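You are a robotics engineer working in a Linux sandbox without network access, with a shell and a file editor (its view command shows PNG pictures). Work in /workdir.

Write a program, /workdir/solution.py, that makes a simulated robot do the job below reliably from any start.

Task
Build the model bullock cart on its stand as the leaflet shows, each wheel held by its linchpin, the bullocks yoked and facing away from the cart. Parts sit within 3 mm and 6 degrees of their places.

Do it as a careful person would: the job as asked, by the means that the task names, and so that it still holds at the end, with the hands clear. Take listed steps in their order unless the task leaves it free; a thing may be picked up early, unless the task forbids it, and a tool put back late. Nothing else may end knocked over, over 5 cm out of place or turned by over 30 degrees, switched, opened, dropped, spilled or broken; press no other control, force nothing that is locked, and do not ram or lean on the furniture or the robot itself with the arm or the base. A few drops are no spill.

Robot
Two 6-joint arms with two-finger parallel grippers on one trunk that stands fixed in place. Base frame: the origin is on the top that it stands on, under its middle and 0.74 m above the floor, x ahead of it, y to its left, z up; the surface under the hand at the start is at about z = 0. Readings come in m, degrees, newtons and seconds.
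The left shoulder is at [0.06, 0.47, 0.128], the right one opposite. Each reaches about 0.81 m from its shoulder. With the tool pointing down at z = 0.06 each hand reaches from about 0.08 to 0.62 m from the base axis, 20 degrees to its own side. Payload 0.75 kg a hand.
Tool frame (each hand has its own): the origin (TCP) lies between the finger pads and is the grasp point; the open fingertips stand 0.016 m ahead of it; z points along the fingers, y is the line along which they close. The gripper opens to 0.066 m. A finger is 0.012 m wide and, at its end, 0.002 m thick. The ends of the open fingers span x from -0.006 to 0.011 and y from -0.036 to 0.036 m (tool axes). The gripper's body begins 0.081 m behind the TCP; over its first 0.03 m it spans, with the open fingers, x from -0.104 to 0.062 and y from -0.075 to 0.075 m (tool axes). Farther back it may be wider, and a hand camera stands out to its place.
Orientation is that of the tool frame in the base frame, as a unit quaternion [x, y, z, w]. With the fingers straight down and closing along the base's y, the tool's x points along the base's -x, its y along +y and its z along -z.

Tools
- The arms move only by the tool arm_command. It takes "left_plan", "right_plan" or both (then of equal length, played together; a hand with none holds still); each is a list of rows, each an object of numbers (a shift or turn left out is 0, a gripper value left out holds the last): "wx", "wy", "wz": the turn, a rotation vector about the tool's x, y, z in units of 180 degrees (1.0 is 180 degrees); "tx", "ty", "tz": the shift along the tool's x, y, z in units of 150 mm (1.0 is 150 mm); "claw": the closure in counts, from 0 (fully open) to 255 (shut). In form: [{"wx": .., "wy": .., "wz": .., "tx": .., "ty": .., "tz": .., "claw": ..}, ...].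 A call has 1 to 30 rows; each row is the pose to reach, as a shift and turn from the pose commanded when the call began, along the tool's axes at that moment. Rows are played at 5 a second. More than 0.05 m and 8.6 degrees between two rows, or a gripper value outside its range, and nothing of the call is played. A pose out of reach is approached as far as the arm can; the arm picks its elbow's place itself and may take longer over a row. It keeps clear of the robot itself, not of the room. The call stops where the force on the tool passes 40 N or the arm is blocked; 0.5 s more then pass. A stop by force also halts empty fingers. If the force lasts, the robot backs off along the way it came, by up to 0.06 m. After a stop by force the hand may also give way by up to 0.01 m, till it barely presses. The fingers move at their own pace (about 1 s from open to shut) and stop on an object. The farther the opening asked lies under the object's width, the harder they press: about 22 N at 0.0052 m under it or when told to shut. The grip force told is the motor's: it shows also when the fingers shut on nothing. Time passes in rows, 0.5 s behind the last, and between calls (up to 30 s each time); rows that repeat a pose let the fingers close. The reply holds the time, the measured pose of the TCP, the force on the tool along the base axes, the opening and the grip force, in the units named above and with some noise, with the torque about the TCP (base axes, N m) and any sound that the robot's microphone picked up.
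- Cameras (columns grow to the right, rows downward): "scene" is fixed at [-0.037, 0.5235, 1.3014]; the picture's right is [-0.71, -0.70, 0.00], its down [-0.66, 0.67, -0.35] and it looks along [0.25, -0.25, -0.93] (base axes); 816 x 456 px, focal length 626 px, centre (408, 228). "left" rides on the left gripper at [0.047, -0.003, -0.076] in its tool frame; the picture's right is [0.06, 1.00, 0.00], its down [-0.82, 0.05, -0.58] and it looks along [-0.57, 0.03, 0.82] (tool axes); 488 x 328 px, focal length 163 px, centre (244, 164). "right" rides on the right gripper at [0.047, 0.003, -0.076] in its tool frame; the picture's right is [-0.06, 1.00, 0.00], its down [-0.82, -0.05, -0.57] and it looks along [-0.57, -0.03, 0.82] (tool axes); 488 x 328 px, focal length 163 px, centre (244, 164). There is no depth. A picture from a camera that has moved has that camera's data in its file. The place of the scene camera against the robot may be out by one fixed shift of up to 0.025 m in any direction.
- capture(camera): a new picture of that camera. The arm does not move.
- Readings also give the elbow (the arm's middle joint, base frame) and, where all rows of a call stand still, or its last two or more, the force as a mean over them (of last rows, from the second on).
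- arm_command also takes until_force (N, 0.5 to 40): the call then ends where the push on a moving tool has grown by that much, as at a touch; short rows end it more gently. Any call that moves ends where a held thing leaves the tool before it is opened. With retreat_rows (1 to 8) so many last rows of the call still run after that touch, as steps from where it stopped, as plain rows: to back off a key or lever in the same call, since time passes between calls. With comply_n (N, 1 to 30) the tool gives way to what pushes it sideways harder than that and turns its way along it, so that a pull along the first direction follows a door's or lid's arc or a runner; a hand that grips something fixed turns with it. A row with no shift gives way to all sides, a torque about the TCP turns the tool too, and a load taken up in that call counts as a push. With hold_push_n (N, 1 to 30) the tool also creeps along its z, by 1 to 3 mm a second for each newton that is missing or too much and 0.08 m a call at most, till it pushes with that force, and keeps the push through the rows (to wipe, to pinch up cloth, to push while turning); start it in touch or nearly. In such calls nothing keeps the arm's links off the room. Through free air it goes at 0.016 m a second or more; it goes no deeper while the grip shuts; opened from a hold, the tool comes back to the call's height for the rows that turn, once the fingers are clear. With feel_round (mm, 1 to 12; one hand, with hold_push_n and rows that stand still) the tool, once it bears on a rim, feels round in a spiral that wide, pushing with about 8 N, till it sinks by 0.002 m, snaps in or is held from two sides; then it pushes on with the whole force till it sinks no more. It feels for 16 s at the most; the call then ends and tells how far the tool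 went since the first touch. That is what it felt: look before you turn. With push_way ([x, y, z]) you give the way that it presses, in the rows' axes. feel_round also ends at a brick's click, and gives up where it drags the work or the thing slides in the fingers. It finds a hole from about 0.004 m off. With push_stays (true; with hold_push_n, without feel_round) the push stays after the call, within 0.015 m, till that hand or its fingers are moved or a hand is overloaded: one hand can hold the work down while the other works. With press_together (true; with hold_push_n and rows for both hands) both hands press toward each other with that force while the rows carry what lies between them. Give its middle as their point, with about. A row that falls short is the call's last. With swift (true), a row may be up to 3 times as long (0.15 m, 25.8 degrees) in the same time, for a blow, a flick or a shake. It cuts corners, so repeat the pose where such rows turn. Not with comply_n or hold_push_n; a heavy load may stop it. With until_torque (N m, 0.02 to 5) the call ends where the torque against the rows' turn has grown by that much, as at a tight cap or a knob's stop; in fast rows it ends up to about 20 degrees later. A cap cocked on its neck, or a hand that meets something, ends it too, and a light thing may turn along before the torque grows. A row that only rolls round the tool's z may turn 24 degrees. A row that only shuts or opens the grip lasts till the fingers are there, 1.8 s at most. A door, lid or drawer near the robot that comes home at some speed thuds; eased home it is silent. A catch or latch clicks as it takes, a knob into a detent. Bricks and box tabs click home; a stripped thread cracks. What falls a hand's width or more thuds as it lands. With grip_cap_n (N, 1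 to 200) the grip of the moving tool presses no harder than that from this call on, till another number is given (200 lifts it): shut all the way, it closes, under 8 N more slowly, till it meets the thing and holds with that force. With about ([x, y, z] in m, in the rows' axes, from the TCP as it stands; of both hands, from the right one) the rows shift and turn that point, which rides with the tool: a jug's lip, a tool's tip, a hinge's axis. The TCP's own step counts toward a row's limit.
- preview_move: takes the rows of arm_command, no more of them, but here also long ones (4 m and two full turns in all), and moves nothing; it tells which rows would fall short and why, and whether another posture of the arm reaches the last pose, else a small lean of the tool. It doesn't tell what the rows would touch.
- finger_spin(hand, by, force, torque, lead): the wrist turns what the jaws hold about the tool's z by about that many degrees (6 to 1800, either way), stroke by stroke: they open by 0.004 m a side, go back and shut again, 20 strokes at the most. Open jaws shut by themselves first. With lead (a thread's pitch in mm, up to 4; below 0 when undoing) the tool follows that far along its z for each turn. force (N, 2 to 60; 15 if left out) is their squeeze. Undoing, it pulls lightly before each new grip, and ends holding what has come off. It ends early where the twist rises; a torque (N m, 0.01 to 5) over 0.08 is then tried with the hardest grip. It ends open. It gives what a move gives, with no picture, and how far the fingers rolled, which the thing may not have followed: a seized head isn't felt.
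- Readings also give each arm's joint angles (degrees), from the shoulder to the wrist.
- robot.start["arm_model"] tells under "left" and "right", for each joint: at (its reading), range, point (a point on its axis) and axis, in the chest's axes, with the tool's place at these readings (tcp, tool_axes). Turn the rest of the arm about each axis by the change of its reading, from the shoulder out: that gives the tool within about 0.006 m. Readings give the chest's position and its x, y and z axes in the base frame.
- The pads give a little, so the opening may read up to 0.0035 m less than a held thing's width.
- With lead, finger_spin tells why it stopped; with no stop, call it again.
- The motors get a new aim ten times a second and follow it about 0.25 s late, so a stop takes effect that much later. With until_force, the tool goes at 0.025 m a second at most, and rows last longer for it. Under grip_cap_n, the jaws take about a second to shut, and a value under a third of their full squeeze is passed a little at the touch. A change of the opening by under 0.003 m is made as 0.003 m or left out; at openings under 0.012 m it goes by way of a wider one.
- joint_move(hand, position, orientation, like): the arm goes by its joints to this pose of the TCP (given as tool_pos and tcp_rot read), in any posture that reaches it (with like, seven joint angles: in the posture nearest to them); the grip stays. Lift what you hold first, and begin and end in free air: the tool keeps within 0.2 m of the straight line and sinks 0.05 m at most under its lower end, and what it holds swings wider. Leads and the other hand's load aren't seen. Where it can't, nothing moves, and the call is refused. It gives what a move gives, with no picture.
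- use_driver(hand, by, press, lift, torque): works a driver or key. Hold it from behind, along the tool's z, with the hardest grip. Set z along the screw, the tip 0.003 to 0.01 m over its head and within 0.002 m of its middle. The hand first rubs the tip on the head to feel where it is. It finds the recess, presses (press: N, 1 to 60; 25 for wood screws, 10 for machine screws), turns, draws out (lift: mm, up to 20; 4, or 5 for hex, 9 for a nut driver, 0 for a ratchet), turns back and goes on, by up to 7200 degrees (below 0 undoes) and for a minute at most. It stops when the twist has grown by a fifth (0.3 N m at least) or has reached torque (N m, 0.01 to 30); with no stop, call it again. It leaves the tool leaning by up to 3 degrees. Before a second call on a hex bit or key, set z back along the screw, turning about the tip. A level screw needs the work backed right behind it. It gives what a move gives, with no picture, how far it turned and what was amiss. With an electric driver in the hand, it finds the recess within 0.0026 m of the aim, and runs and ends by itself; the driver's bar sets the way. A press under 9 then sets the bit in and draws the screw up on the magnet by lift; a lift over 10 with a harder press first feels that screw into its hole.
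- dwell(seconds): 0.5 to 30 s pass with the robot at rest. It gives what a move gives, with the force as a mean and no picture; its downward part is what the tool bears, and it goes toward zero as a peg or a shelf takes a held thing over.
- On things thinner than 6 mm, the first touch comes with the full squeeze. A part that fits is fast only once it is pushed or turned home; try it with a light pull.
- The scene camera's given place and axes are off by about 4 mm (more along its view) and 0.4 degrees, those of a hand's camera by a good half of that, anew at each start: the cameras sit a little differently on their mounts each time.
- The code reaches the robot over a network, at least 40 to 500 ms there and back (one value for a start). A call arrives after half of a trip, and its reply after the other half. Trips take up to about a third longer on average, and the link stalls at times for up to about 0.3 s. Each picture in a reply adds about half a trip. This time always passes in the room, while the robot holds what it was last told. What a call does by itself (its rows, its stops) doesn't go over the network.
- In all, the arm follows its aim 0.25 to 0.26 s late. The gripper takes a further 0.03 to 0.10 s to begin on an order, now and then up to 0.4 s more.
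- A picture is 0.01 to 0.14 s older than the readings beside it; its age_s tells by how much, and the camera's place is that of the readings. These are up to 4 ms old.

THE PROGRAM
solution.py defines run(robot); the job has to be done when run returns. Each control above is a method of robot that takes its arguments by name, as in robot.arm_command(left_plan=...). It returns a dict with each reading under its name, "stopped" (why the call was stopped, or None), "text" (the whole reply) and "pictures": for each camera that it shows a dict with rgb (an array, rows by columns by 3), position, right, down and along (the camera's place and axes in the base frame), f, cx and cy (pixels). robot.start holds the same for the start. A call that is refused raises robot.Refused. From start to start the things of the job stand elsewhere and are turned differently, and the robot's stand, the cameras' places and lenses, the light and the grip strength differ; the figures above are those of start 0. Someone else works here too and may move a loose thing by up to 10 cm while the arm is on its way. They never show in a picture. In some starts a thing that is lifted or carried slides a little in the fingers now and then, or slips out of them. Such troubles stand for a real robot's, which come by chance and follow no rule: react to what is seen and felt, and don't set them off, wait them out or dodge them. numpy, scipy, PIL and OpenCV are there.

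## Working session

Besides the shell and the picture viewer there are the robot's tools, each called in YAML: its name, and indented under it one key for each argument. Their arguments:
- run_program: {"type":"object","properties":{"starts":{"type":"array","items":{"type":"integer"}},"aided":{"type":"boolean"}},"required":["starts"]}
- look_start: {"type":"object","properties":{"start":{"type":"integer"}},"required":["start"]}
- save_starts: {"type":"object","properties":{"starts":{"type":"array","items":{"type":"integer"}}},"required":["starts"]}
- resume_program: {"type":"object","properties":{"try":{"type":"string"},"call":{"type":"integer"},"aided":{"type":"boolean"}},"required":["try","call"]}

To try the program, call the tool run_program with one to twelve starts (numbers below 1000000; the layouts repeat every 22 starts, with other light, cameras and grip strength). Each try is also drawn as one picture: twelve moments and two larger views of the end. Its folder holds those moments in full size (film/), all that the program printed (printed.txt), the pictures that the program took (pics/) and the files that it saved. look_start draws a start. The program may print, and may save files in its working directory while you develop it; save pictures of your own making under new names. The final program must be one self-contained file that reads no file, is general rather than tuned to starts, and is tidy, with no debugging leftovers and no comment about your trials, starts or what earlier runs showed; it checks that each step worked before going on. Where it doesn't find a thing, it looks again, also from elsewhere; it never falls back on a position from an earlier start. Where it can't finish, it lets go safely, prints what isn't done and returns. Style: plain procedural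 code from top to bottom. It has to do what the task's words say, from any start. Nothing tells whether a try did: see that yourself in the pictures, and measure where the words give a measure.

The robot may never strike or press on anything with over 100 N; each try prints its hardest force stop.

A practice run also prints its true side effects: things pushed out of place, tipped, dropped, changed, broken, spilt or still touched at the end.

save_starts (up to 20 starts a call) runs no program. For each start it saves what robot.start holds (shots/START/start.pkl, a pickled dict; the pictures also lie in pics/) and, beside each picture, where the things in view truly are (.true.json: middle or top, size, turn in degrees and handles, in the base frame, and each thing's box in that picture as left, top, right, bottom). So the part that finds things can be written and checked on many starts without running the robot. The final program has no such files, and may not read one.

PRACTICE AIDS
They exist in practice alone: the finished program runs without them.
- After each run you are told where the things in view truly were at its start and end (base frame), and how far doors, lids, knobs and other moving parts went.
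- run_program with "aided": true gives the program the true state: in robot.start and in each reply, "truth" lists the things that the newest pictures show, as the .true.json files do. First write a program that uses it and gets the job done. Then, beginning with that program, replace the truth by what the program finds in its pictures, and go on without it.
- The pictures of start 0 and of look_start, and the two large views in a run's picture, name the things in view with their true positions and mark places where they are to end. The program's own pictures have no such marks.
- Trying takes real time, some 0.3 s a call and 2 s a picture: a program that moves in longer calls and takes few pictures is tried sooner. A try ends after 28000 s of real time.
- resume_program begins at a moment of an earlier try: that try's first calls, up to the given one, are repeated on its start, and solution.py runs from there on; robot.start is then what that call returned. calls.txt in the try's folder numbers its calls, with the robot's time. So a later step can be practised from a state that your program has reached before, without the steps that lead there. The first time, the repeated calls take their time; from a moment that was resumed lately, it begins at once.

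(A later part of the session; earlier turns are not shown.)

```bash
cd /workdir; cat src/p5_motion.py src/p6_looking.py
```

```text
# ---------------------------------------------------------------- room and reach

# The robot's trunk stops each waist at the side where it stands.
LIMITS = {"left": np.array([[-75, -95, -58, -165, 14, -170], [150, 64, 84, 165, 121, 170]]) * DEG,
          "right": np.array([[-150, -95, -58, -165, 14, -170], [75, 64, 84, 165, 121, 170]]) * DEG}
LEEWAY = 1 * DEG
ROOMY, CLUTTER = 25 * MM, 60 * MM


def strain(arm, tools, leeway=0.0):
    """A cost for each tool pose that grows near the arm's limits and is infinite beyond them."""
    q = joints_at(arm.side, tools) - arm.offsets
    spare = np.minimum(q - LIMITS[arm.side][0], LIMITS[arm.side][1] - q)
    cost = 0.6 * np.exp(-np.maximum(spare, 0) / (8 * DEG)).sum(-1) + 0.15 * q[..., 3] ** 2
    return np.where((spare < -leeway).any(-1), np.inf, cost)


def moved(pose, cover):
    return np.c_[apply(pose, cover[:, :3]), cover[:, 3]]


def link_balls(side, q):
    """Balls along the upper arm and the forearm."""
    points = linkage(side, q)[1]
    middles = np.vstack([np.linspace(points[1], points[2], 9)[3:], np.linspace(points[2], points[4], 9)])
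    return np.c_[middles, np.full(len(middles), 38 * MM)]


def load_balls(arm, gap=None):
    """Balls that cover the hand and what it holds, in the tool's frame."""
    hand = hand_balls(arm.gap if gap is None else gap)
    return np.vstack([hand, moved(arm.held.pose, arm.held.cover)]) if arm.held else hand


def obstacles(but=None, arm=None):
    """The things that no hand holds, the arms' bases and an arm with its next poses, as points and as slabs."""
    covers = [moved(place_of(body), body.cover) for body in world.things
              if body.known and body is not but and body.parent not in world.arms and body.form is not BOARD]
    covers += [moved(frame(shoulder * (1, 1, 0)), BASE_BALLS) for shoulder in SHOULDER.values()]
    points = [cover[:, :3] for cover in covers]
    if arm:
        links = link_balls(arm.side, arm.joints + arm.offsets)
        shell = surface_points(egg((0, 0, 0), (38, 38, 38)), 15) * MM
        points.append((links[:, None, :3] + shell).reshape(-1, 3))
        points += [apply(tool, load_balls(arm)[:, :3]) for tool in [place_of(arm)] + arm.bound_for]
    return Record(tree=cKDTree(np.vstack(points), balanced_tree=False, compact_nodes=False),
                  slabs=[(inv(place_of(mark)), mark.form.solids[0]) for mark in world.landmarks if mark.known])


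def clearances(scene, poses, cover, floor=0.0, clutter=-1.0):
    """How far, up to ROOMY, some balls are at each pose from the obstacles, a floor and clutter beside the boards."""
    points = cover[:, :3] @ poses[..., :3, :3].swapaxes(-1, -2) + poses[..., None, :3, 3]
    apart = scene.tree.query(points, distance_upper_bound=ROOMY + cover[:, 3].max())[0]
    for inward, slab in scene.slabs:
        apart = np.minimum(apart, (apply(inward, points) @ slab.normals.T - slab.offsets).max(-1))
    beside = (points[..., 1] < world.span[0]) | (points[..., 1] > world.span[1])
    height = points[..., 2] - np.where(beside, max(floor, clutter), floor)
    return np.minimum(np.minimum(apart, height) - cover[:, 3], ROOMY)


def room(scene, poses, cover, floor=0.0):
    """The least clearance at each pose for a move that need not go near anything."""
    return clearances(scene, poses, cover, max(floor, world.floor), CLUTTER).min(-1)


# ---------------------------------------------------------------- moving an arm
# A soft joint droops under its load and trails its command by some slack. It stops at the same
# place again only if it arrives the same way, so fine moves end with a run-up of the joints.

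RUN_UP = np.array([1.0, 2.0, 1.6, 1.8, 1.8, 1.8]) * DEG
MOST_LAG = 0.9 * DEG
SHOULDER_ONLY = np.eye(6)[1]
FULL_GAP = 66 * MM


class Trouble(Exception):
    """Anything that goes wrong."""


class Setback(Trouble):
    """A step that did not work out and may be tried again."""


class Loss(Trouble):
    """A part has fallen out of the fingers."""


class Defeat(Trouble):
    """Something that keeps the job from being finished."""


def softness(arm, q):
    """Each joint's droop and slack in this posture, from the levers of the hand and the elbow."""
    tool, points, directions = linkage(arm.side, q)
    levers = (np.cross(apply(tool, -0.12 * Z) - points, -Z) * directions).sum(1)
    elbow = np.cross(points[2] - points[1], -Z) @ directions[1]
    droop = levers * (0, 1.97, 1.46, 5.3, 2.4, 0) + 1.04 * elbow * SHOULDER_ONLY
    slack = abs(levers) * (0, 1.72, 0.2, 1.2, 0.4, 0) + (0.125, 0.01, 0.34, 0.134, 0.19, 0.18)
    return droop * DEG, slack * DEG


def take_readings(reply):
    for arm in world.arms:
        axes = Rotation.from_quat(reply[arm.side + "_tcp_rot"]).as_matrix()
        joints = joints_at(arm.side, frame(reply[arm.side + "_tool_pos"], axes))
        if abs(joints - arm.joints).max() > 0:
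            set_joints(arm, joints)
        arm.gap = max(reply[arm.side + "_finger_gap"], 0)
        arm.form = hand_shape(arm.gap)


def plan_for(arm, path, gap):
    """The argument that takes an arm through some commanded joint angles."""
    back = inv(tool_at(arm.side, arm.command))
    claw = {} if gap is None else {"claw": int(np.clip(round(255 * (1 - gap / FULL_GAP)), 0, 255))}
    twists = [to_twist(back @ tool_at(arm.side, q)) / np.repeat([0.15, np.pi], 3) for q in path]
    return {arm.side + "_plan": [dict(zip(("tx", "ty", "tz", "wx", "wy", "wz"), t.tolist()), **claw) for t in twists]}


def play(arm, corners, gap=None, **options):
    """Commands a row, or more for a long step, for each set of joint angles. Tells whether all were played."""
    path = [q for a, b in zip([arm.command, *corners], corners) for q in steps_between(arm, a, b, 0.04, 7.7 * DEG)]
    for first in range(0, len(path), 30):
        piece = path[first:first + 30]
        try:
            reply = world.robot.arm_command(**plan_for(arm, piece, gap), **options)
        except world.robot.Refused:
            return False
        take_readings(reply)
        arm.command = piece[-1]
        if reply["stopped"] or "out of reach" in reply["text"]:
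            renew_command(arm)
            heed_stop(arm, reply["stopped"] or "")
            return False
    return True


def lose(arm):
    part, arm.held = arm.held, None
    attach(part, None)
    part.known = False


def heed_stop(arm, reason):
    world.knocks += "passed its limit" in reason
    if world.knocks > 5:
        raise Defeat("the arms keep meeting something unseen")
    if arm.held and "left the tool" in reason:
        lose(arm)
        raise Loss("the part has slipped out of the %s hand" % arm.side)


def renew_command(arm):
    """Commands the arm anew, in absolute terms, to about where it is."""
    arm.command = command_for(arm, arm.joints)
    tool = tool_at(arm.side, arm.command)
    with suppress(world.robot.Refused):
        take_readings(world.robot.joint_move(hand=arm.side, position=tool[:3, 3].tolist(),
                                             orientation=Rotation.from_matrix(tool[:3, :3]).as_quat().tolist()))


def readings_for(arm, tool):
    """The joint readings at which the tool truly has this pose."""
    return joints_at(arm.side, tool @ inv(arm.pose)) - arm.offsets


def command_for(arm, readings, ways=0):
    """The command at which the joints stop at these readings when they arrive in these directions."""
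    droop, slack = softness(arm, np.reshape(readings, (-1, 6))[-1])
    return readings - droop - arm.lag.mean(0) + ways * (slack + (arm.lag[1] - arm.lag[0]) / 2)


def allowed(arm, tool, gap):
    """Asks the robot whether it would let the hand have this pose."""
    path = [command_for(arm, readings_for(arm, tool))]
    return "no clear posture" not in world.robot.preview_move(**plan_for(arm, path, gap))["text"]


def set_gap(arm, gap, rows=4, **options):
    """Works the fingers, with the arm no longer pushing in any direction."""
    play(arm, [command_for(arm, arm.joints)] * rows, gap, **options)


def tools_along(arm, path):
    return np.array([tool_at(arm.side, q + arm.offsets) for q in path])


def steps_between(arm, start, end, length, angle):
    """Joint angles from start (left out) to end, in tool steps of about this length and angle at most."""
    tools = tools_along(arm, np.linspace(start, end, 9))
    steps = np.array([to_twist(inv(a) @ b) for a, b in zip(tools, tools[1:])])
    count = 8 * max(norm(steps[:, :3], axis=1).max() / length, norm(steps[:, 3:], axis=1).max() / angle)
    return list(np.linspace(start, end, int(count) + 2)[1:])


def route_is_clear(arm, scene, corners):
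    """Whether a path keeps clear; near its ends it may be as tight as they are."""
    if np.isinf(strain(arm, tools_along(arm, corners[1:]), LEEWAY)).any():
        return False
    path = corners[:1] + [q for a, b in zip(corners, corners[1:]) for q in steps_between(arm, a, b, 0.015, 5 * DEG)]
    tools, cover = tools_along(arm, path), load_balls(arm)
    from_ends = norm(tools[:, None, :3, 3] - tools[[0, -1], :3, 3], axis=2)
    for floors in ((), (world.floor, CLUTTER)):
        clear = clearances(scene, tools, cover, *floors).min(-1)
        if (clear < np.minimum((clear[[0, -1]] - 3 * MM + 0.15 * from_ends).min(1), 18 * MM)).any():
            return False
    return room(scene, frame(), np.vstack([link_balls(arm.side, q + arm.offsets) for q in path[1::3]])) > 0


def travel(arm, tool):
    """Goes to a pose round the obstacles, to within the joints' slack."""
    scene, chance = obstacles(arm=arm.other), world.chance
    here, goal = place_of(arm), readings_for(arm, tool)
    for attempt in range(60):
        corners = [arm.joints]
        for end in (here, tool)[:2 * (attempt > 0)]:
            aside = chance.normal(size=3) * 0.03 * (attempt > 8) - end[:3, 2] * 0.04 * (attempt % 2 == 0)
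            corners.append(readings_for(arm, frame(aside + Z * 0.018 * (attempt % 9 + 1)) @ end))
        if attempt > 20:
            corners.insert(2, readings_for(arm, arm.home) + chance.normal(size=6) * 0.15)
        corners = corners[:1] + [np.clip(corner, *LIMITS[arm.side]) for corner in corners[1:]] + [goal]
        if route_is_clear(arm, scene, corners):
            break
    else:
        raise Setback("no clear way for the %s arm" % arm.side)
    arm.lag, arm.run_ups = arm.lag * np.exp(-abs(goal - arm.joints).max() / (25 * DEG)), 0
    path = [arm.command]
    for corner in corners[1:]:
        path += steps_between(arm, path[-1], command_for(arm, corner), 0.03 if arm.held else 0.04, 7.5 * DEG)
        path.append(path[-1])
    if not play(arm, path[1:]):
        raise Setback("the %s arm was stopped on its way" % arm.side)


def park(arm):
    if norm(place_of(arm)[:3, 3] - arm.home[:3, 3]) > 0.03:
        travel(arm, arm.home)
        renew_command(arm)


def travel_to_any(arm, tools):
    for tool in tools:
        with suppress(Setback):
            travel(arm, tool)
            return True
    return False


def line_between(arm, start, end, step=5 * MM):
    """Joint readings along a straight line of tool poses. Joints that would hardly turn are kept still."""
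    twist = to_twist(inv(start) @ end)
    parts = np.linspace(0, 1, int(max(norm(twist[:3]) / step, norm(twist[3:]) / (3 * DEG))) + 2)
    line = np.array([readings_for(arm, start @ from_twist(twist * part)) for part in parts])
    return np.where(np.ptp(line, axis=0) < 0.12 * DEG, line[-1], line)


def follow(arm, line):
    """Moves along a line of readings, taking up the slack of each joint just before it is to turn."""
    ways = np.sign(np.diff(line, axis=0))
    commands = list(command_for(arm, line, np.vstack([ways, ways[-1]])))
    return play(arm, commands + commands[-1:])


def shift(arm, way):
    """Moves the hand straight by a short way in the base frame."""
    here = place_of(arm)
    return follow(arm, line_between(arm, here, frame(way) @ here))


def dip(arm, tool):
    """The turn of the shoulder alone that lowers the tool by a millimetre."""
    return SHOULDER_ONLY * MM / norm((tool[:3, 3] - SHOULDER[arm.side])[:2])


def off_line(arm, line, points, along, joints=None):
    """How far some points of the hand are from the end of a line, with a weight for the way along it."""
    joints = arm.joints if joints is None else joints
    here, before, end = (apply(tool_at(arm.side, q), points) for q in (joints, line[-2], line[-1]))
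    way = unit(end - before)
    return norm(here - end - (1 - along) * way * ((here - end) * way).sum(1, keepdims=True), axis=1).max()


def settle(arm, line, points, along, tolerance, rounds=8):
    """Runs up along a line of readings, and again, until some points of the hand end within the tolerance."""
    still, slack = np.ptp(line, axis=0) == 0, softness(arm, line[-1])[1]
    ways = np.where(still, np.r_[-np.sign(SHOULDER[arm.side][1]), np.ones(5)], np.sign(line[-1] - line[-2]))
    for attempt in range(rounds):
        shares = [off_line(arm, line, points, along, line[-1] + error) for error in np.diag(arm.joints - line[-1])]
        again = ~still | (np.array(shares) > 0.4 * tolerance)
        aims = command_for(arm, line, ways)
        aims[2:] -= 0.7 * slack * still
        path = steps_between(arm, arm.command, aims[0] - ways * 2 * slack, 0.015, 6 * DEG)
        path += [aims[0] - ways * RUN_UP * part for part in (1, 1, 0.5)] + list(aims) + [aims[-1]]
        if not play(arm, np.where(again, path, arm.command)):
            raise Setback("the %s arm was stopped near its goal" % arm.side)
        error = np.clip(arm.joints - line[-1], -1.5 * DEG, 1.5 * DEG) * again
        change = error / min(1 + 0.5 * arm.run_ups, 4) * np.where([ways > 0, ways < 0], 1, 0.7)
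        arm.lag, arm.run_ups = np.clip(arm.lag + change, -MOST_LAG, MOST_LAG), arm.run_ups + 1
        note("settle", attempt, off_line(arm, line, points, along) / MM, (arm.joints - line[-1]) / DEG, ways * again)
        if off_line(arm, line, points, along) < tolerance * (1 + 0.08 * attempt):
            break
        if attempt > 1 and off_line(arm, line, points, along) > 3.5 * MM:
            raise Setback("something is in the way of the %s hand" % arm.side)


# ---------------------------------------------------------------- looking

MOUNTS = {"left": from_twist([0.04705, -0.0027, -0.0752, -0.48996, -0.46076, 1.45931]),
          "right": from_twist([0.04705, 0.0028, -0.0766, -0.46829, -0.49793, 1.57509])}
CLEAR_RAY = unit(np.array([-0.2, 0, 1]))


def upright(x, y, z, heading=0):
    """A tool pose with the fingers down."""
    return frame((x, y, z)) @ turn(Z, heading * DEG) @ turn(Y, np.pi)


def set_up(robot):
    world.robot, world.chance, world.doubt = robot, np.random.default_rng(1), np.zeros((0, 0))
    world.bodies, world.things, world.arms = [], [], []
    world.floor, world.span, world.knocks = 0, (-1, 1), 0
    for side, s in zip(SHOULDER, SIDES):
        arm = new_body(side, None, frame(), WOBBLE)
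        arm.side, arm.held, arm.bound_for, arm.home = side, None, [], upright(0.27, 0.42 * s, 0.2)
        arm.joints, arm.offsets, arm.lag, arm.run_ups = np.zeros(6), np.zeros(6), np.zeros((2, 6)), 0
        arm.offset_slot = new_states(np.diag((np.array([1.5, 1, 1, 4, 1.2, 1.5]) * DEG) ** 2))
        arm.camera = new_body(side + " camera", None, MOUNTS[side], spread(2, 0.3), arm)
        world.arms.append(arm)
    take_readings(robot.start)
    for arm, other in zip(world.arms, world.arms[::-1]):
        arm.other = other
        renew_command(arm)
        arm.lens = as_picture(arm, robot.start["pictures"][arm.side])


def new_thing(name, form, twins=(frame(),), rests=[(0, 0, 0)]):
    body = new_body(name, form, frame(), spread(1, 1))
    body.known, body.cover, body.twins = False, skin(form), np.array(twins)
    body.rests = resting_poses(form, body.twins, rests)
    world.things.append(body)
    return body


def put(body, pose, doubt, parent=None):
    """Forgets where a thing was and takes it to be at this pose, with a doubt given in the base's axes."""
    world.doubt[body.slot], world.doubt[:, body.slot] = 0, 0
    body.pose, body.parent, body.known = pose, parent, True
    loosen(body, own_doubt(body, doubt, frame(middle_of(body))))


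def postures():
    return [(arm.joints, arm.form) for arm in world.arms]


def as_picture(arm, shot):
    return Record(arm=arm, postures=postures(), rgb=np.ascontiguousarray(shot["rgb"], np.uint8), f=shot["f"],
                  centre=np.array([shot["cx"], shot["cy"]]) - 0.5)


def take_picture(arm):
    return as_picture(arm, world.robot.capture(camera=arm.side)["pictures"][arm.side])


def own_hand(arm):
    """The hand as it blocks the view of its own camera."""
    return arm.form, inv(arm.camera.pose)


def middle_of(body):
    return apply(place_of(body), body.form.middle)


def share_in_view(picture, body):
    """The share of a body that is in the picture and not behind the fingers."""
    points = apply(relative(picture.arm.camera, body)[0], body.cover[::7, :3])
    return (in_frame(picture, pixels(picture, points)) & ~hidden(*own_hand(picture.arm), points)).mean()


SLID, JOGGED, SLIPPED = spread((2.5, 2.5, 0), (0, 0, 1.2)), spread(1.5, 3), spread((1.3, 0.4, 1.3), (1.3, 4, 1.3))
ROCKING = adjoint(frame(7.7 * MM * Z)) @ np.r_[0, 0, 0, 5 * DEG * Y]


def likely_shift(body):
    """The doubt of a body that was disturbed. A held one mostly slides down between the pads."""
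    if body.form is PIN and body.parent is world.stand:
        return spread((0.15, 0.15, 0.8), 0.4) + np.outer(ROCKING, ROCKING)
    if body.parent in world.arms:
        tool = place_of(body.parent)
        down = np.r_[tool[2, :3] * (1, 0, 1) * 2 * MM, 0, 0, 0]
        return own_doubt(body, SLIPPED + np.outer(down, down), tool @ frame((TIP - 5 * Z) * MM))
    return own_doubt(body, SLID if body in world.landmarks else JOGGED, frame(middle_of(body)))


def disturb(body, size):
    loosen(body, likely_shift(body) * size**2)


def is_sound(fit):
    return bool(fit.count >= 15 and fit.surprise < 45 and fit.support > max(0.5, 0.48 - 0.55 * fit.evidence))


def outdoes(fit, other):
    """Whether a fit from farther afield is so much better that the body must have moved."""
    margin = 0.025 + 0.4 / len(fit.edges.uv) ** 0.5
    return fit.score > other.score + margin and (fit.support > other.support + 0.03 or not is_sound(other))


def see(picture, body, enough=0.93):
    """Fits a body, farther afield till enough of its outline is borne out, and takes that in. None: not in view."""
    best, extra = None, 0
    for wider in (0, 1, 3.5):
        fit = fit_body(picture, body, likely_shift(body) * wider**2)
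        if fit and (not best or outdoes(fit, best)):
            best, extra = fit, likely_shift(body) * wider**2
        if not best or is_sound(best) * (1 if best.merit > 0.72 else best.support) >= enough:
            break
    good = best and is_sound(best)
    log_fit(picture, body, best, good, extra)
    if good:
        loosen(body, extra)
        take_fit(picture, body, best)
        body.misses = 0
    elif best and best.edges.weight.sum() > 40:
        body.misses += 1
    return good


def placed_picture(arm, body):
    """A new picture for a body, with the camera placed by the landmarks and by the hand that holds the body."""
    picture = take_picture(arm)
    for mark in world.landmarks + [world.bed] * world.bed.done:
        if mark.known and mark is not body:
            see(picture, mark, 0.6 if mark.form is BOARD else 0.85)
    if body is arm.other.held:
        see(picture, arm.other, 0)
    return picture


def look(arm, body, enough=0.93):
    return see(placed_picture(arm, body), body, enough)


def views_of(arm, point, distances, steepest, flattest):
    """Tool poses, the easiest first, from which the camera looks past the fingers at a point."""
    chance, count = world.chance, 2500
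    angles = np.c_[chance.uniform(0, 360, count), 180 - chance.uniform(steepest, flattest, count),
                   chance.uniform(0, 360, count)]
    tools = np.tile(frame(), (count, 1, 1))
    tools[:, :3, :3] = Rotation.from_euler("ZYZ", angles, degrees=True).as_matrix()
    seen_at = arm.camera.pose[:3, 3] + CLEAR_RAY * chance.uniform(*distances, (count, 1))
    tools[:, :3, 3] = point - (tools[:, :3, :3] @ seen_at[..., None])[..., 0]
    costs = strain(arm, tools) + 0.25 * abs(joints_at(arm.side, tools) - arm.joints).max(1)
    costs[norm((tools[:, :3, 3] - SHOULDER[arm.side])[:, :2], axis=1) < 0.17] = np.inf
    order = np.argsort(costs)[:min(200, np.isfinite(costs).sum())]
    scene = obstacles(arm=arm.other if arm.other.held else None)
    order = order[room(scene, tools[order], load_balls(arm), 0.02) > 16 * MM]
    return tools[order], costs[order]


def view_gain(arm, tool, body, ahead):
    """How much a picture from this pose would tell of a body, once that and its holder have moved ahead."""
    view = inv(tool @ arm.camera.pose)
    others = [other for other in world.things if other.known and other is not body]
    blockers = [own_hand(arm)] + [(other.form, view @ place_of(other)) for other in others]
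    if arm.other.held:
        blockers.append((arm.other.form, view @ ahead @ place_of(arm.other)))
    edges = outline(arm.lens, body.form, view @ ahead @ place_of(body), blockers)
    weight = edges.weight.copy()
    for other in set(others) & set(world.parts) - {getattr(body, "base", None)}:
        weight[hidden(other.form, view @ place_of(other), edges.points * 3)] *= 0.15
    doubt = world.doubt[body.slot, body.slot] + 0.03 * likely_shift(body)
    return np.linalg.slogdet(np.eye(6) + 5 * doubt @ (edges.slope.T * weight) @ edges.slope)[1]


def good_views(arm, body, distances, ahead=frame()):
    """The tool poses from which an empty hand's camera would learn most about a body."""
    tools, costs = (column[:45] for column in views_of(arm, apply(ahead, middle_of(body)), distances, 10, 100))
    gains = np.array([view_gain(arm, tool, body, ahead) for tool in tools])
    useful = np.flatnonzero(gains > 2)
    note("views", arm.side, body.name, len(useful), len(tools), float(gains.max(initial=0)), distances)
    return tools[useful[np.argsort(1.5 * costs[useful] - gains[useful])[:3]]]


def free_arms(point):
    """The arms that hold nothing, the nearest to a point first."""
    return sorted((arm for arm in world.arms if not arm.held), key=lambda arm: norm(point - SHOULDER[arm.side]))


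def view_of(body):
    """A picture of a body from a good place, if a free hand can get to one."""
    near = 0.1 + 0.5 * body.form.radius
    for distances, arm in itertools.product(((near, near + 0.06), (0.2, 0.3)), free_arms(middle_of(body))):
        tools = good_views(arm, body, distances)
        if len(tools) and not arm.other.held:
            park(arm.other)
        if travel_to_any(arm, tools):
            return placed_picture(arm, body)
    return None


def inspect(body):
    """Looks at a body from a good place. Tells whether it was seen."""
    picture = view_of(body)
    return picture and see(picture, body)


def vagueness(body, base, points):
    """The largest standard deviation of some points of a body against a base."""
    slopes = [adjoint(frame(-point))[:3] @ relative(base, body)[1] for point in points]
    return max(np.linalg.eigvalsh(slope @ world.doubt @ slope.T)[-1] for slope in slopes) ** 0.5
```

```bash
cd /workdir; cat src/p6x_search.py src/p7_planning.py
```

```text
# ---------------------------------------------------------------- finding things

WORK_AREA = np.array([(0.08, -0.34), (0.56, 0.72)])
SPOTS = np.array([(x, y, 0.02) for k, y in enumerate(np.linspace(-0.22, 0.62, 7)) for x in (0.21, 0.38)[::(-1) ** k]])
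# The boards raise or sink what lies on them by about this much from a middle height.
SUPPORT = 10 * MM


def resting_poses(form, twins, rests):
    """The distinct ways in which a shape may lie on a level top, with its middle over the origin."""
    poses = []
    for rest, spin in itertools.product(rests, ROUND):
        axes = spin @ from_twist(np.r_[0, 0, 0, rest] * DEG)
        if all(abs((axes @ twins - other)[:, :3, :3]).max((1, 2)).min() > 0.01 for other in poses):
            poses.append(frame(-apply(axes, form.middle) * (1, 1, 0) - apply(axes, form.corners)[:, 2].min() * Z) @ axes)
    return poses


def rays_through(picture, uv):
    return np.c_[(uv - picture.centre) / picture.f, np.ones(len(uv))]


def places_by_colour(picture, body, height, size):
    """Places at a height that the picture shows near the body's chief colour, where nothing known has it."""
    camera = place_of(picture.arm.camera)
    mask = likeness(picture, body.form.solids[0].paint, 0.7) > 0.5
    rays = rays_through(picture, np.c_[columns, rows])
    ways = rays @ camera[:3, :3].T
    reach = (camera[2, 3] / np.maximum(-ways[:, 2], 0.01))[:, None]
    spots = (camera[:3, 3] + ways * reach)[:, :2]
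    free = np.flatnonzero(((spots > WORK_AREA[0] - 0.05) & (spots < WORK_AREA[1] + 0.05)).all(1))
    for other in world.arms + world.things:
        if other.known and (other.form is body.form or other not in world.landmarks):
            free = free[~hidden(other.form, inv(camera) @ place_of(other), (rays * reach)[free], 2.5 / picture.f)]
    mask = np.zeros(mask.shape, np.uint8)
    mask[rows[free], columns[free]] = 1
    step = int(np.clip(size / 9, 1, 6))
    rows, columns = np.nonzero(cv2.dilate(mask, np.ones((int(0.7 * size) | 1,) * 2))[::step, ::step])
    ways = unit(rays_through(picture, step * np.c_[columns, rows])) @ camera[:3, :3].T
    places = camera[:3, 3] + ways * ((camera[2, 3] - height) / np.maximum(-ways[:, 2], 0.01))[:, None]
    near = norm(places - camera[:3, 3], axis=1) < 0.3 + 4 * body.form.radius
    return places[near & ((places[:, :2] > WORK_AREA[0]) & (places[:, :2] < WORK_AREA[1])).all(1)]


def sightings(picture, body):
    """A few poses, well apart, at which a picture may show a thing at rest."""
    camera, form, found = place_of(picture.arm.camera), body.form, []
    view, size = inv(camera), picture.f * form.radius / camera[2, 3]
    blur, floor = int(np.clip(size / 12 + 0.5, 1, 5)), SUPPORT * (body in world.parts)
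    heights = np.round([apply(rest, form.middle)[2] for rest in body.rests], 3)
    for height in set(heights):
        places = places_by_colour(picture, body, floor + height, size) - height * Z
        cells = np.unique(np.round(unit(places - camera[:3, 3])[:, :2] / 0.35), axis=0, return_inverse=True)[1].ravel()
        for cell, rest in itertools.product(set(cells), np.array(body.rests)[heights == height]):
            here = places[cells == cell]
            edges = outline(picture, form, view @ frame(here.mean(0)) @ rest, [own_hand(picture.arm)])
            if len(edges.uv) > 15:
                moves = np.tile(frame(), (len(here), 1, 1))
                moves[:, :3, 3] = (here - here.mean(0)) @ camera[:3, :3]
                scores = (merits(picture, thinned(edges, 100), moves, blur) - CHANCE_MERIT) * edges.weight.sum() ** 0.25
                found += [(scores[k], frame(here[k]) @ rest) for k in np.argsort(-scores)[:3]]
    poses = []
    for _, pose in sorted(found, key=lambda pair: -pair[0]):
        corners = form.corners[::len(form.corners) // 8]
        if all(norm(apply(pose, corners) - apply(other, corners), axis=1).max() > 0.45 * form.radius for other in poses):
            poses.append(pose)
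        if len(poses) == 5:
            break
    return poses


def recall(postures):
    """Puts the arms, in thought, as they were when a picture was taken."""
    for arm, (joints, form) in zip(world.arms, postures):
        set_joints(arm, joints)
        arm.form = form


def put_at_rest(body, pose, lean, mm, degrees):
    tilt, sunk = (lean, 0.7 * SUPPORT / MM) if body in world.parts else (0.05, 0.3)
    put(body, pose, spread((mm, mm, sunk), (tilt, tilt, degrees)))


@lru_cache(300)
def guesses(picture, body, lean):
    """The best sightings of a thing in a picture, each with its fit."""
    recall(picture.postures)
    found = []
    for pose in sightings(picture, body):
        put_at_rest(body, pose, lean, 3 + 0.04 * body.form.radius / MM, 6)
        fit = fit_body(picture, body) if share_in_view(picture, body) > 0.55 else None
        if fit and fit.evidence > -0.4:
            found.append(Record(picture=picture, pose=pose, fit=fit, promise=fit.evidence * fit.merit + 1))
    return sorted(found, key=lambda guess: -guess.promise)[:3]


def try_out(body, guess, pictures, lean):
    """Takes a guess for true and follows it through the other pictures. Gives the evidence of each."""
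    recall(guess.picture.postures)
    put_at_rest(body, guess.pose, lean, 40, 20)
    take_fit(guess.picture, body, guess.fit)
    loose, evidence, shown = body in world.parts, [guess.fit.evidence], []
    for picture in pictures:
        recall(picture.postures)
        share, distance = share_in_view(picture, body), norm(middle_of(body) - place_of(picture.arm.camera)[:3, 3])
        if picture is not guess.picture and share > (0.6 if loose else 0.3) and distance < 0.3 + 3 * body.form.radius:
            shown.append((distance / share, picture))
    for _, picture in sorted(shown, key=lambda pair: pair[0])[:4 if loose else 11]:
        recall(picture.postures)
        fit = fit_body(picture, body)
        if fit:
            evidence.append(fit.evidence)
            if is_sound(fit) and (loose or fit.merit > 0.6):
                take_fit(picture, body, fit)
    log_try(body, guess, evidence)
    return np.array(evidence)


def beliefs():
    return world.doubt.copy(), [dict(vars(body)) for body in world.bodies]


def believe(doubt, bodies):
    world.doubt = doubt.copy()
    for body, values in zip(world.bodies, bodies):
        vars(body).update(values)


def is_double(body):
    """Whether a thing has been put where another one of its kind is."""
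    for other in world.things:
        if other.form is body.form and other.known and other is not body:
            apart = cKDTree(body.cover[:, :3]).query(apply(relative(body, other)[0], other.cover[:, :3]))[0]
            return (apart < 2.5 * MM + 0.03 * body.form.radius).mean() > 0.3
    return False


def identify(body, pictures, lean):
    """Puts a thing where some pictures bear out that it is. Failing that, gives the places worth a closer look."""
    now, before, trials = postures(), beliefs(), []
    found = [guess for picture in pictures for guess in guesses(picture, body, lean)]
    for guess in sorted(found, key=lambda guess: -guess.promise)[:8 if body in world.parts else 4]:
        believe(*before)
        evidence = try_out(body, guess, pictures, lean) - 9 * is_double(body)
        guess.promise = 0.85 * min(guess.promise, evidence.sum() + 1)
        trials.append(Record(evidence=evidence, place=middle_of(body), beliefs=beliefs()))
    trials.sort(key=lambda trial: -trial.evidence.sum())
    best = np.sort(trials[0].evidence)[::-1] if trials else []
    sure = len(best) > 1 and best[0] > 1 and best[1] > 0.5 and best.mean() > 0.4
    believe(*(trials[0].beliefs if sure else before))
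    body.known = sure
    note("identify", body.name, body.known, best, trials[0].place / MM if trials else "")
    recall(now)
    return [trial.place for trial in trials if trial.evidence.sum() > 0]


def pictures_of(point, arms, distance):
    """A picture of a point from above, with the first of some arms that gets there."""
    for arm in arms:
        with suppress(Setback):
            tools = views_of(arm, point, (distance, distance + 0.04), 0, 40)[0][:25]
            if len(tools):
                park(arm.other)
            if travel_to_any(arm, world.chance.permutation(tools)[:3]):
                return [take_picture(arm)]
    return []


def keep_above_the_unknown():
    heights = [apply(rest, body.form.corners)[:, 2].max() for body in world.landmarks + world.parts
               for rest in body.rests if not body.known]
    world.floor = max(heights, default=0) + SUPPORT


def find(body, pictures):
    """Looks from ever more places, adding to the pictures, until a thing is found."""
    body.known, looked, last = False, [-9 * Z], np.clip(middle_of(body), (*WORK_AREA[0], 0), (*WORK_AREA[1], 0.05))
    keep_above_the_unknown()
    for attempt in range(60):
        hunches = identify(body, pictures, 2 if attempt < 25 else 12)
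        if body.known:
            break
        hunches = [hunch for hunch in hunches if (norm(looked - hunch, axis=1) < 0.02).sum() < 3]
        if hunches and attempt % 4 < 3:
            point, distance = hunches[0], world.floor + 0.1
        else:
            spots = np.vstack([last, SPOTS])
            visits = (norm(spots[:, None] - looked, axis=2) < 1e-6).sum(1)
            point, distance = spots[np.argmin(0.3 * visits + norm(spots - last, axis=1))], 0.2
        looked.append(point)
        pictures += pictures_of(point, free_arms(point), distance)
    world.floor, body.misses = 0, 0
    if not body.known:
        raise Defeat("the %s is nowhere to be seen" % body.name)


def survey():
    """Looks over the table with both hands and finds the stand, the boards and the parts."""
    keep_above_the_unknown()
    pictures = []
    for arm in world.arms:
        for gap in (20 * MM, FULL_GAP):
            set_gap(arm, gap)
            picture = take_picture(arm)
            see(picture, arm, 0)
        pictures.append(picture)
    left, right = world.arms
    for arm, spots in ((right, SPOTS[SPOTS[:, 1] < 0.25][::-1]), (left, SPOTS[SPOTS[:, 1] > 0.05])):
        for spot in spots:
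            pictures += pictures_of(spot, [arm], 0.23)
    for body in world.landmarks:
        find(body, pictures)
    # The leaflet leans away behind all three, and other things lie to either side of them.
    corners = np.vstack([apply(place_of(body), body.form.corners) for body in world.landmarks])
    world.span = corners[:, 1].min() - 0.02, corners[:, 1].max() + 0.06
    put(world.leaflet, frame((corners[:, 0].max() + 0.01, middle_of(world.stand)[1], 0)), spread(1, 1))
    for part in sorted(world.parts, key=lambda part: -part.form.radius):
        find(part, pictures)
    # Where the parts lie now, the boards have slots and rests.
    world.uneven = cKDTree(np.vstack([apply(place_of(part), part.cover[:, :3])[:, :2] for part in world.parts]))


# ---------------------------------------------------------------- the parts and how they may be held


def grips(point, closing, toward, width, leans, depth, cost=0.0, spare=14):
    """Ways to pinch a point, so far behind the fingertips, with the tool leaning about the closing line."""
    found = []
    for lean, s in itertools.product(leans, SIDES):
        ahead = apply(turn(closing, lean * DEG), toward)
        axes = np.c_[np.cross(s * closing, ahead), s * closing, ahead]
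        tool = frame(np.array(point) * MM, axes) @ frame((depth * Z - TIP) * MM)
        found.append(Record(tool=tool, width=width * MM, spare=spare * MM, cost=cost))
    return found


def opening(grip):
    return min(grip.width + grip.spare, FULL_GAP)


ROUND = [turn(Z, angle * DEG) for angle in range(0, 360, 15)]
HALF_TURN = [frame(), turn(Z, np.pi)]
UP, OVER = (0, 0, 0), (90, 0, 0)
LEANS = range(-60, 61, 15)

# twins: turns after which a part looks the same. rests: turns (degrees) in which it may lie.
# feet: points that enter its seat first. depth: how far they go in. tolerance: how well they are aimed.
# hover: from how far above the seat it is lowered. All in millimetres.
KINDS = {
    "wheel": Record(
        twins=ROUND + [turn(Y, np.pi) @ spin for spin in ROUND], rests=[UP, OVER],
        feet=[(0, 0, 0)], depth=35.5, tolerance=0.7, hover=0,
        grips=grips((0, 36.5, 0), Z, -Y, 5.2, [0], 23.5, 0, 17) + grips((0, 0, 7), Y, -Z, 20.5, [0], 3, 1.5, 10)),
    "pin": Record(
        twins=ROUND, rests=[UP, OVER], feet=[(0, 0, 0)], depth=12.5, tolerance=0.3, hover=38,
        grips=grips((0, 0, 29), Y, -Z, 11.5, [0, 15, 30], 6, 0, 10) + grips((0, 0, 29), Y, -Z, 11.5, [45, 55], 3, 0.5, 9)
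        + grips((0, 0, 29), Y, -Z, 11.5, [70, 90, 105], 3, 0.3, 8) + grips((0, 0, 14), Y, -Z, 5.5, [70, 90, 110], 3.5, 0.5, 8)
        + [grip for x in (-2.5, 0, 2.5) for grip in grips((x, 0, 18.5), Z, Y, 37, [0], 3, 1.0 + abs(x) / 8, 10)]),
    "bullock": Record(
        twins=[frame()], rests=[UP, OVER, (-90, 0, 0)], feet=[(-30, 0, 0), (30, 0, 0)], depth=8, tolerance=0.27, hover=15,
        grips=grips((-8, 0, 52), Y, -Z, 25.5, LEANS, 6) + grips((10, 0, 52), Y, -Z, 23, [0, 15, 30, 45, 60], 5, 0.7)
        + grips((-18, 0, 52), Y, -Z, 23, [0, -15, -30, -45, -60], 5, 0.7)
        + [grip for s in SIDES for grip in grips((-8, 0, 52), unit(Y + 0.25 * s * Z), unit(0.25 * s * Y - Z), 26,
                                                 range(-30, 31, 15), 8, 0.8)
           + grips((-8, 0, 52), Z, s * Y, 33, [-20, 0, 20], 5, 1.5) + grips((0, 0, 4), X, s * Y, 59, [0], 4, 2)]),
    "bed": Record(
        twins=[frame()], rests=[UP, (180, 0, 0)], feet=[(x, 0, 0) for x in PEGS_X], depth=11.5, tolerance=0.45, hover=22,
        grips=grips((-14, 0, 7), Y, -Z, 56, LEANS, 5) + grips((25, 0, 7), Y, -Z, 11.8, [0, 30, 60], 5, 1.5)
        + grips((-45, 0, 5), Y, Z, 56, [0], 4, 1)),
    "rail": Record(
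        twins=HALF_TURN, rests=[UP, OVER], feet=[(-42, 0, 0), (42, 0, 0)], depth=8, tolerance=0.27, hover=15,
        grips=[grip for x in (0, 13, 26, 38) for grip in grips((x, 0, 40), Y, -Z, 4.7, LEANS, 9, x / 50)]
        + [grip for x in (-25, 25) for grip in grips((x, 0, 21.4), Z, Y, 42.5, [0], 1, 1, 10)]),
    "doll": Record(
        twins=ROUND, rests=[UP, OVER], feet=[(0, 0, 0)], depth=8, tolerance=0.5, hover=15,
        grips=grips((0, 0, 21), Y, -Z, 14, [0, 15, 30, 45, 60], 4) + grips((0, 0, 18), Y, -Z, 14, [75, 90], 3.5, 0.3)
        + grips((0, 0, 7), Y, -Z, 14, [90, 110], 3.5, 0.5)),
    "yoke": Record(
        twins=HALF_TURN + [frame(10 * MM * Z) @ turn(axis, np.pi) for axis in (X, Y)], rests=[UP, (0, 90, 0)],
        feet=[(0, 0, 0)], depth=14, tolerance=0.45, hover=15,
        grips=grips((0, 0, 6), X, -Z, 13, [0, 15, 30, 45], 4) + grips((0, 25, 6), X, -Z, 13, LEANS, 4, 0.5)
        + grips((0, 30, 5), Z, X, 10, [-30, 0, 30], 4, 1)),
}


def new_part(name, kind, form, base, place, way=Z):
    """A part with its seat on a base; way is the direction in which it would come off."""
    part = new_thing(name, form, KINDS[kind].twins, KINDS[kind].rests)
    part.kind, part.base, part.way = KINDS[kind], base, way
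    part.done, part.askew, part.tries = False, False, 0
    part.seat = frame(np.array(place) * MM) @ turn(X, np.pi / 2 if kind == "wheel" else 0)
    part.feet, part.depth, part.tolerance = np.array(part.kind.feet) * MM, part.kind.depth * MM, part.kind.tolerance * MM
    part.blind = np.array([blindness(part, grip) for grip in part.kind.grips])
    return part


def blindness(part, grip):
    """A cost for a grip with which the hand's own camera cannot tell where the part's feet are."""
    arm = world.arms[0]
    view = inv(grip.tool @ arm.camera.pose)
    slope = outline(arm.lens, part.form, view, [(hand_shape(grip.width), inv(arm.camera.pose))]).slope
    carry = adjoint(grip.tool @ frame(TIP * MM))
    doubt = inv(inv(carry @ SLIPPED @ carry.T) + slope.T @ slope / (1 + len(slope) / 50))
    feet = [adjoint(frame(-foot))[:2] for foot in part.feet]
    return 0.8 * np.log1p(max(np.trace(foot @ doubt @ foot.T) for foot in feet) ** 0.5 / part.tolerance)


def list_things():
    """The things of the job; the parts come in the leaflet's order."""
    stand, world.leaflet = new_thing("stand", STAND), new_thing("leaflet", LEAFLET)
    world.landmarks = [stand, new_thing("first board", BOARD, HALF_TURN), new_thing("second board", BOARD, HALF_TURN)]
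    sides = (("left", 1), ("right", -1))
    parts = [new_part(side + " wheel", "wheel", WHEEL, stand, (AXLE_X, 44.3 * s, AXLE_Z), s * Y) for side, s in sides]
    parts += [new_part(side + " linchpin", "pin", PIN, stand, (AXLE_X, PIN_Y * s, 50.5)) for side, s in sides]
    parts += [new_part(coat + " bullock", "bullock", bullock(coat), stand, (72, y, 8))
              for coat, y in (("white", -32), ("black", 32))]
    bed = new_part("bed", "bed", BED, stand, (0, 0, 68))
    parts += [bed] + [new_part(side + " rail", "rail", RAIL, bed, (-75, 22 * s, 4)) for side, s in sides]
    parts += [new_part("doll", "doll", DOLL, bed, (-14, 0, 4)), new_part("yoke", "yoke", YOKE, bed, (YOKE_X, 0, 12))]
    world.stand, world.bed, world.parts = stand, bed, parts


def nearest_seat(part):
    pose, seats = relative(part.base, part)[0], part.seat @ part.twins
    return seats[(seats[:, :3, :3] * pose[:3, :3]).sum((1, 2)).argmax()]


def misfit(part):
    """How far a part is out of its seat along its way and across it, and by what angle it is turned."""
    pose, seat = relative(part.base, part)[0], nearest_seat(part)
    off = apply(pose, part.form.middle) - apply(seat, part.form.middle)
    turned = to_twist(inv(seat) @ pose)[3:]
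    out = off @ part.way
    return out, norm(off - out * part.way), norm(turned[:2] if len(part.twins) >= len(ROUND) else turned)


def is_seated(part):
    out, across, angle = misfit(part)
    if part.form is PIN:
        return bool(abs(out) < 2.4 * MM and across < 3.5 * MM and angle < 14 * DEG)
    return bool(max(abs(out), across) < 2.4 * MM and angle < max(4.8 * DEG, 3 * MM / part.form.radius))


def is_on_axle(part):
    out, across, _ = misfit(part)
    return part.way[2] == 0 and abs(out) < part.depth - 3 * MM and across < 4 * MM


# ---------------------------------------------------------------- planning

STAND_OFF, LET_GO, PASS_COST = 18 * MM, 7 * MM, 2.5


def crowding(clear, least):
    """A cost for balls that are close to something; infinite if one is closer than least."""
    nearest = clear.min(-1)
    cost = np.log1p(np.exp(-np.maximum(clear, 0) / (1.5 * MM)).sum(-1) / 4) + np.clip(2 - nearest / MM, 0, 2)
    return np.where(nearest < least, np.inf, cost)


def cheapest(costs, count):
    return np.argsort(costs)[:min(count, np.isfinite(costs).sum())]


def reach_costs(arm, scene, tools, gap, way):
    """For each of some tool poses, what it costs to have the hand there and to leave along a way."""
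    cover, costs = hand_balls(gap), np.full(len(tools), np.inf)
    rough = np.maximum(strain(arm, tools), strain(arm, frame(1.4 * way) @ tools)) + 1 + tools[:, 2, 2]
    rough += np.maximum(norm(tools[:, :3, 3] - SHOULDER[arm.side], axis=1) - 0.56, 0) / 0.04
    best = cheapest(rough, 300)
    best = best[cheapest(rough[best] + crowding(clearances(scene, tools[best], cover[::7]), 0.5 * MM), 10)]
    costs[best] = rough[best]
    for part, least, weight in ((0, 0.5 * MM, 1), (0.2, 1 * MM, 0.4), (0.5, 1.2 * MM, 0.4), (1, 1.2 * MM, 0.4)):
        best = best[np.isfinite(costs[best])]
        costs[best] += weight * crowding(clearances(scene, frame(way * part) @ tools[best], cover), least)
    return costs


def seat_costs(arm, part, grip, scene):
    base = place_of(part.base)
    way = base[:3, :3] @ part.way * (part.depth + STAND_OFF)
    return grip.cost + reach_costs(arm, scene, base @ part.seat @ part.twins @ grip.tool, grip.width + LET_GO, way)


@lru_cache(200)
def pass_costs(kind, give):
    """For each grip and twin, what it costs to take a part from a hand that has the grip give."""
    giver = np.vstack([hand_balls(give.width - 1 * MM), hand_balls(give.width + LET_GO)])
    scene = Record(tree=cKDTree(giver[:, :3]), slabs=[])
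    costs = np.full((len(kind.grips), len(kind.twins)), np.inf)
    for row, take in zip(costs, kind.grips):
        tools = inv(give.tool) @ np.array(kind.twins) @ take.tool
        apart = tools[:, 2, 2] < np.cos(55 * DEG)
        if apart.any():
            shut = hand_balls(take.width - 1 * MM)[1:-len(PALM_BALLS):2]
            clear = clearances(scene, tools[apart], np.vstack([shut, hand_balls(opening(take))[::2]]), -9)
            clear[:, -len(PALM_BALLS) // 2:] -= 12 * MM
            row[apart] = PASS_COST + take.cost + crowding(clear, 2.5 * MM) + 0.3 * abs(tools[apart, 2, 2] + 0.2)
    return costs


def costs_to_finish(part, passes):
    """For each arm and grip, the cost of seating the part after at most so many hand-overs."""
    scene, grips = obstacles(part), part.kind.grips
    costs = {arm: part.blind + [seat_costs(arm, part, grip, scene).min() for grip in grips] for arm in world.arms}
    for _ in range(passes):
        steps = np.array([pass_costs(part.kind, give).min(1) for give in grips])
        costs = {arm: np.minimum(costs[arm], (steps + costs[arm.other]).min(1)) for arm in world.arms}
    return costs


def vary(costs, part):
    """After failures, the choice is left more and more to chance."""
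    return costs + world.chance.uniform(0, min(0.5 * part.tries, 2), np.shape(costs))


def grip_like(grip, tool):
    return Record(tool=tool, width=grip.width, spare=grip.spare, cost=grip.cost)


def pick_options(arm, part, grip, skews, scene, way):
    """The costs of a grip on each twin, true or a little askew; the part turns to fit as the fingers shut."""
    most, pivot = min(12 * DEG, 4 * MM / grip.width), frame((TIP - 3 * Z) * MM)
    turns = world.chance.uniform(-1, 1, (1 + skews, 3)) * (most, 8 * DEG, most)
    turns[0] = 0
    tools = np.vstack([part.twins @ grip.tool @ pivot @ from_twist(np.r_[0, 0, 0, t]) @ inv(pivot) for t in turns])
    costs = reach_costs(arm, scene, place_of(part) @ tools, opening(grip), way) + grip.cost
    costs = vary(costs + np.repeat(norm(turns, axis=1), len(part.twins)) / (12 * DEG), part)
    return [(costs[k], grip_like(grip, tools[k])) for k in cheapest(costs, 10)]


def plan_pick(part, way):
    """The arm and the grip with which to take a part that lies still."""
    scene = obstacles()
    small = part.form.radius < 0.03
    for passes, skews, limit in ((0, 0, PASS_COST + 2), (2, 12 * (small or part.tries > 2), np.inf)):
        finish = costs_to_finish(part, passes)
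        options = [(cost + min(finish[arm][g], 15), arm, option)
                   for arm in world.arms for g, grip in enumerate(part.kind.grips)
                   for cost, option in pick_options(arm, part, grip, skews, scene, way)]
        for cost, arm, grip in sorted(options, key=lambda option: option[0])[:150]:
            inward = (SHOULDER[arm.side] - middle_of(part)) * (1, 1, 0)
            tool = frame(3 * MM * unit(inward)) @ place_of(part) @ grip.tool
            if cost < limit and (norm(inward) > 0.21 or allowed(arm, tool, opening(grip))):
                note("plan", part.name, arm.side, "w", grip.width / MM, grip.tool[:3, 2], len(options), cost, passes, tool[:3, 2])
                return arm, grip
    raise Setback("no way to take the " + part.name)


def grip_of(arm):
    return Record(tool=inv(arm.held.pose), width=arm.gap + 0.7 * MM, cost=0)


def plan_held(arm, part):
    """Either the pose in which to seat a held part, or else the grip with which the other hand is to take it."""
    grip = grip_of(arm)
    seats = vary(seat_costs(arm, part, grip, obstacles()) + blindness(part, grip), part)
    if seats.min() > PASS_COST + 2:
        passes = vary(pass_costs(part.kind, grip) + costs_to_finish(part, 2)[arm.other][:, None], part)
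        g, t = np.unravel_index(passes.argmin(), passes.shape)
        note("held", seats.min(), passes.min(), g, t)
        if passes.min() < seats.min():
            return None, grip_like(part.kind.grips[g], part.twins[t] @ part.kind.grips[g].tool)
    if np.isinf(seats.min()):
        raise Setback("no way to seat the " + part.name)
    note("seat", arm.side, seats.min(), (place_of(part.base) @ part.seat @ part.twins[seats.argmin()] @ grip.tool)[:3, 2])
    return part.seat @ part.twins[seats.argmin()], None


def meeting_places(giver, part, grip):
    """Poses of a held part, the best first, at which the other hand can take it with a grip."""
    count = 20000
    poses = np.tile(frame(), (count, 1, 1))
    poses[:, :3, :3] = Rotation.random(count, random_state=world.chance).as_matrix()
    poses[:, :3, 3] = world.chance.uniform((0.24, -0.08, 0.14), (0.38, 0.08, 0.22), (count, 3))
    gives, takes = poses @ inv(part.pose), poses @ grip.tool
    facing = (takes[:, 1, 2] - gives[:, 1, 2]) * np.sign(SHOULDER[giver.side][1])
    costs = strain(giver, gives) + strain(giver.other, takes) - facing + 0.5 * (gives[:, 2, 2] + takes[:, 2, 2])
    costs += 0.1 * abs(joints_at(giver.side, gives) - giver.joints).max(1)
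    best, scene = cheapest(costs, 60), obstacles()
    clear = np.minimum(room(scene, gives[best], load_balls(giver), 0.05),
                       room(scene, takes[best], hand_balls(opening(grip)), 0.05))
    return poses[best[clear > 20 * MM]]


def resting_places(arm, part):
    """Tool poses, the best first, that would leave a held part lying on a free and even place on a board."""
    chance, scene, cover, poses = world.chance, obstacles(), part.cover[::9], []
    for _ in range(3000):
        spot = apply(place_of(chance.choice(world.landmarks[1:])), np.r_[chance.uniform(-0.08, 0.08, 2), 0.017])
        lying = chance.choice(part.rests) @ chance.choice(part.twins)
        poses.append(frame(spot) @ turn(Z, chance.uniform(0, 7)) @ lying)
    poses = np.array(poses)[room(scene, frame(22 * MM * Z) @ poses, cover) > 20 * MM]
    uneven = np.array([(world.uneven.query(moved(pose, cover)[:, :2])[0] < 15 * MM).mean() for pose in poses])
    tools = (poses @ inv(part.pose))[uneven <= np.percentile(np.r_[uneven, 1], 20)]
    return tools[cheapest(reach_costs(arm, scene, tools, arm.gap + LET_GO, 30 * MM * Z), 5)]
```

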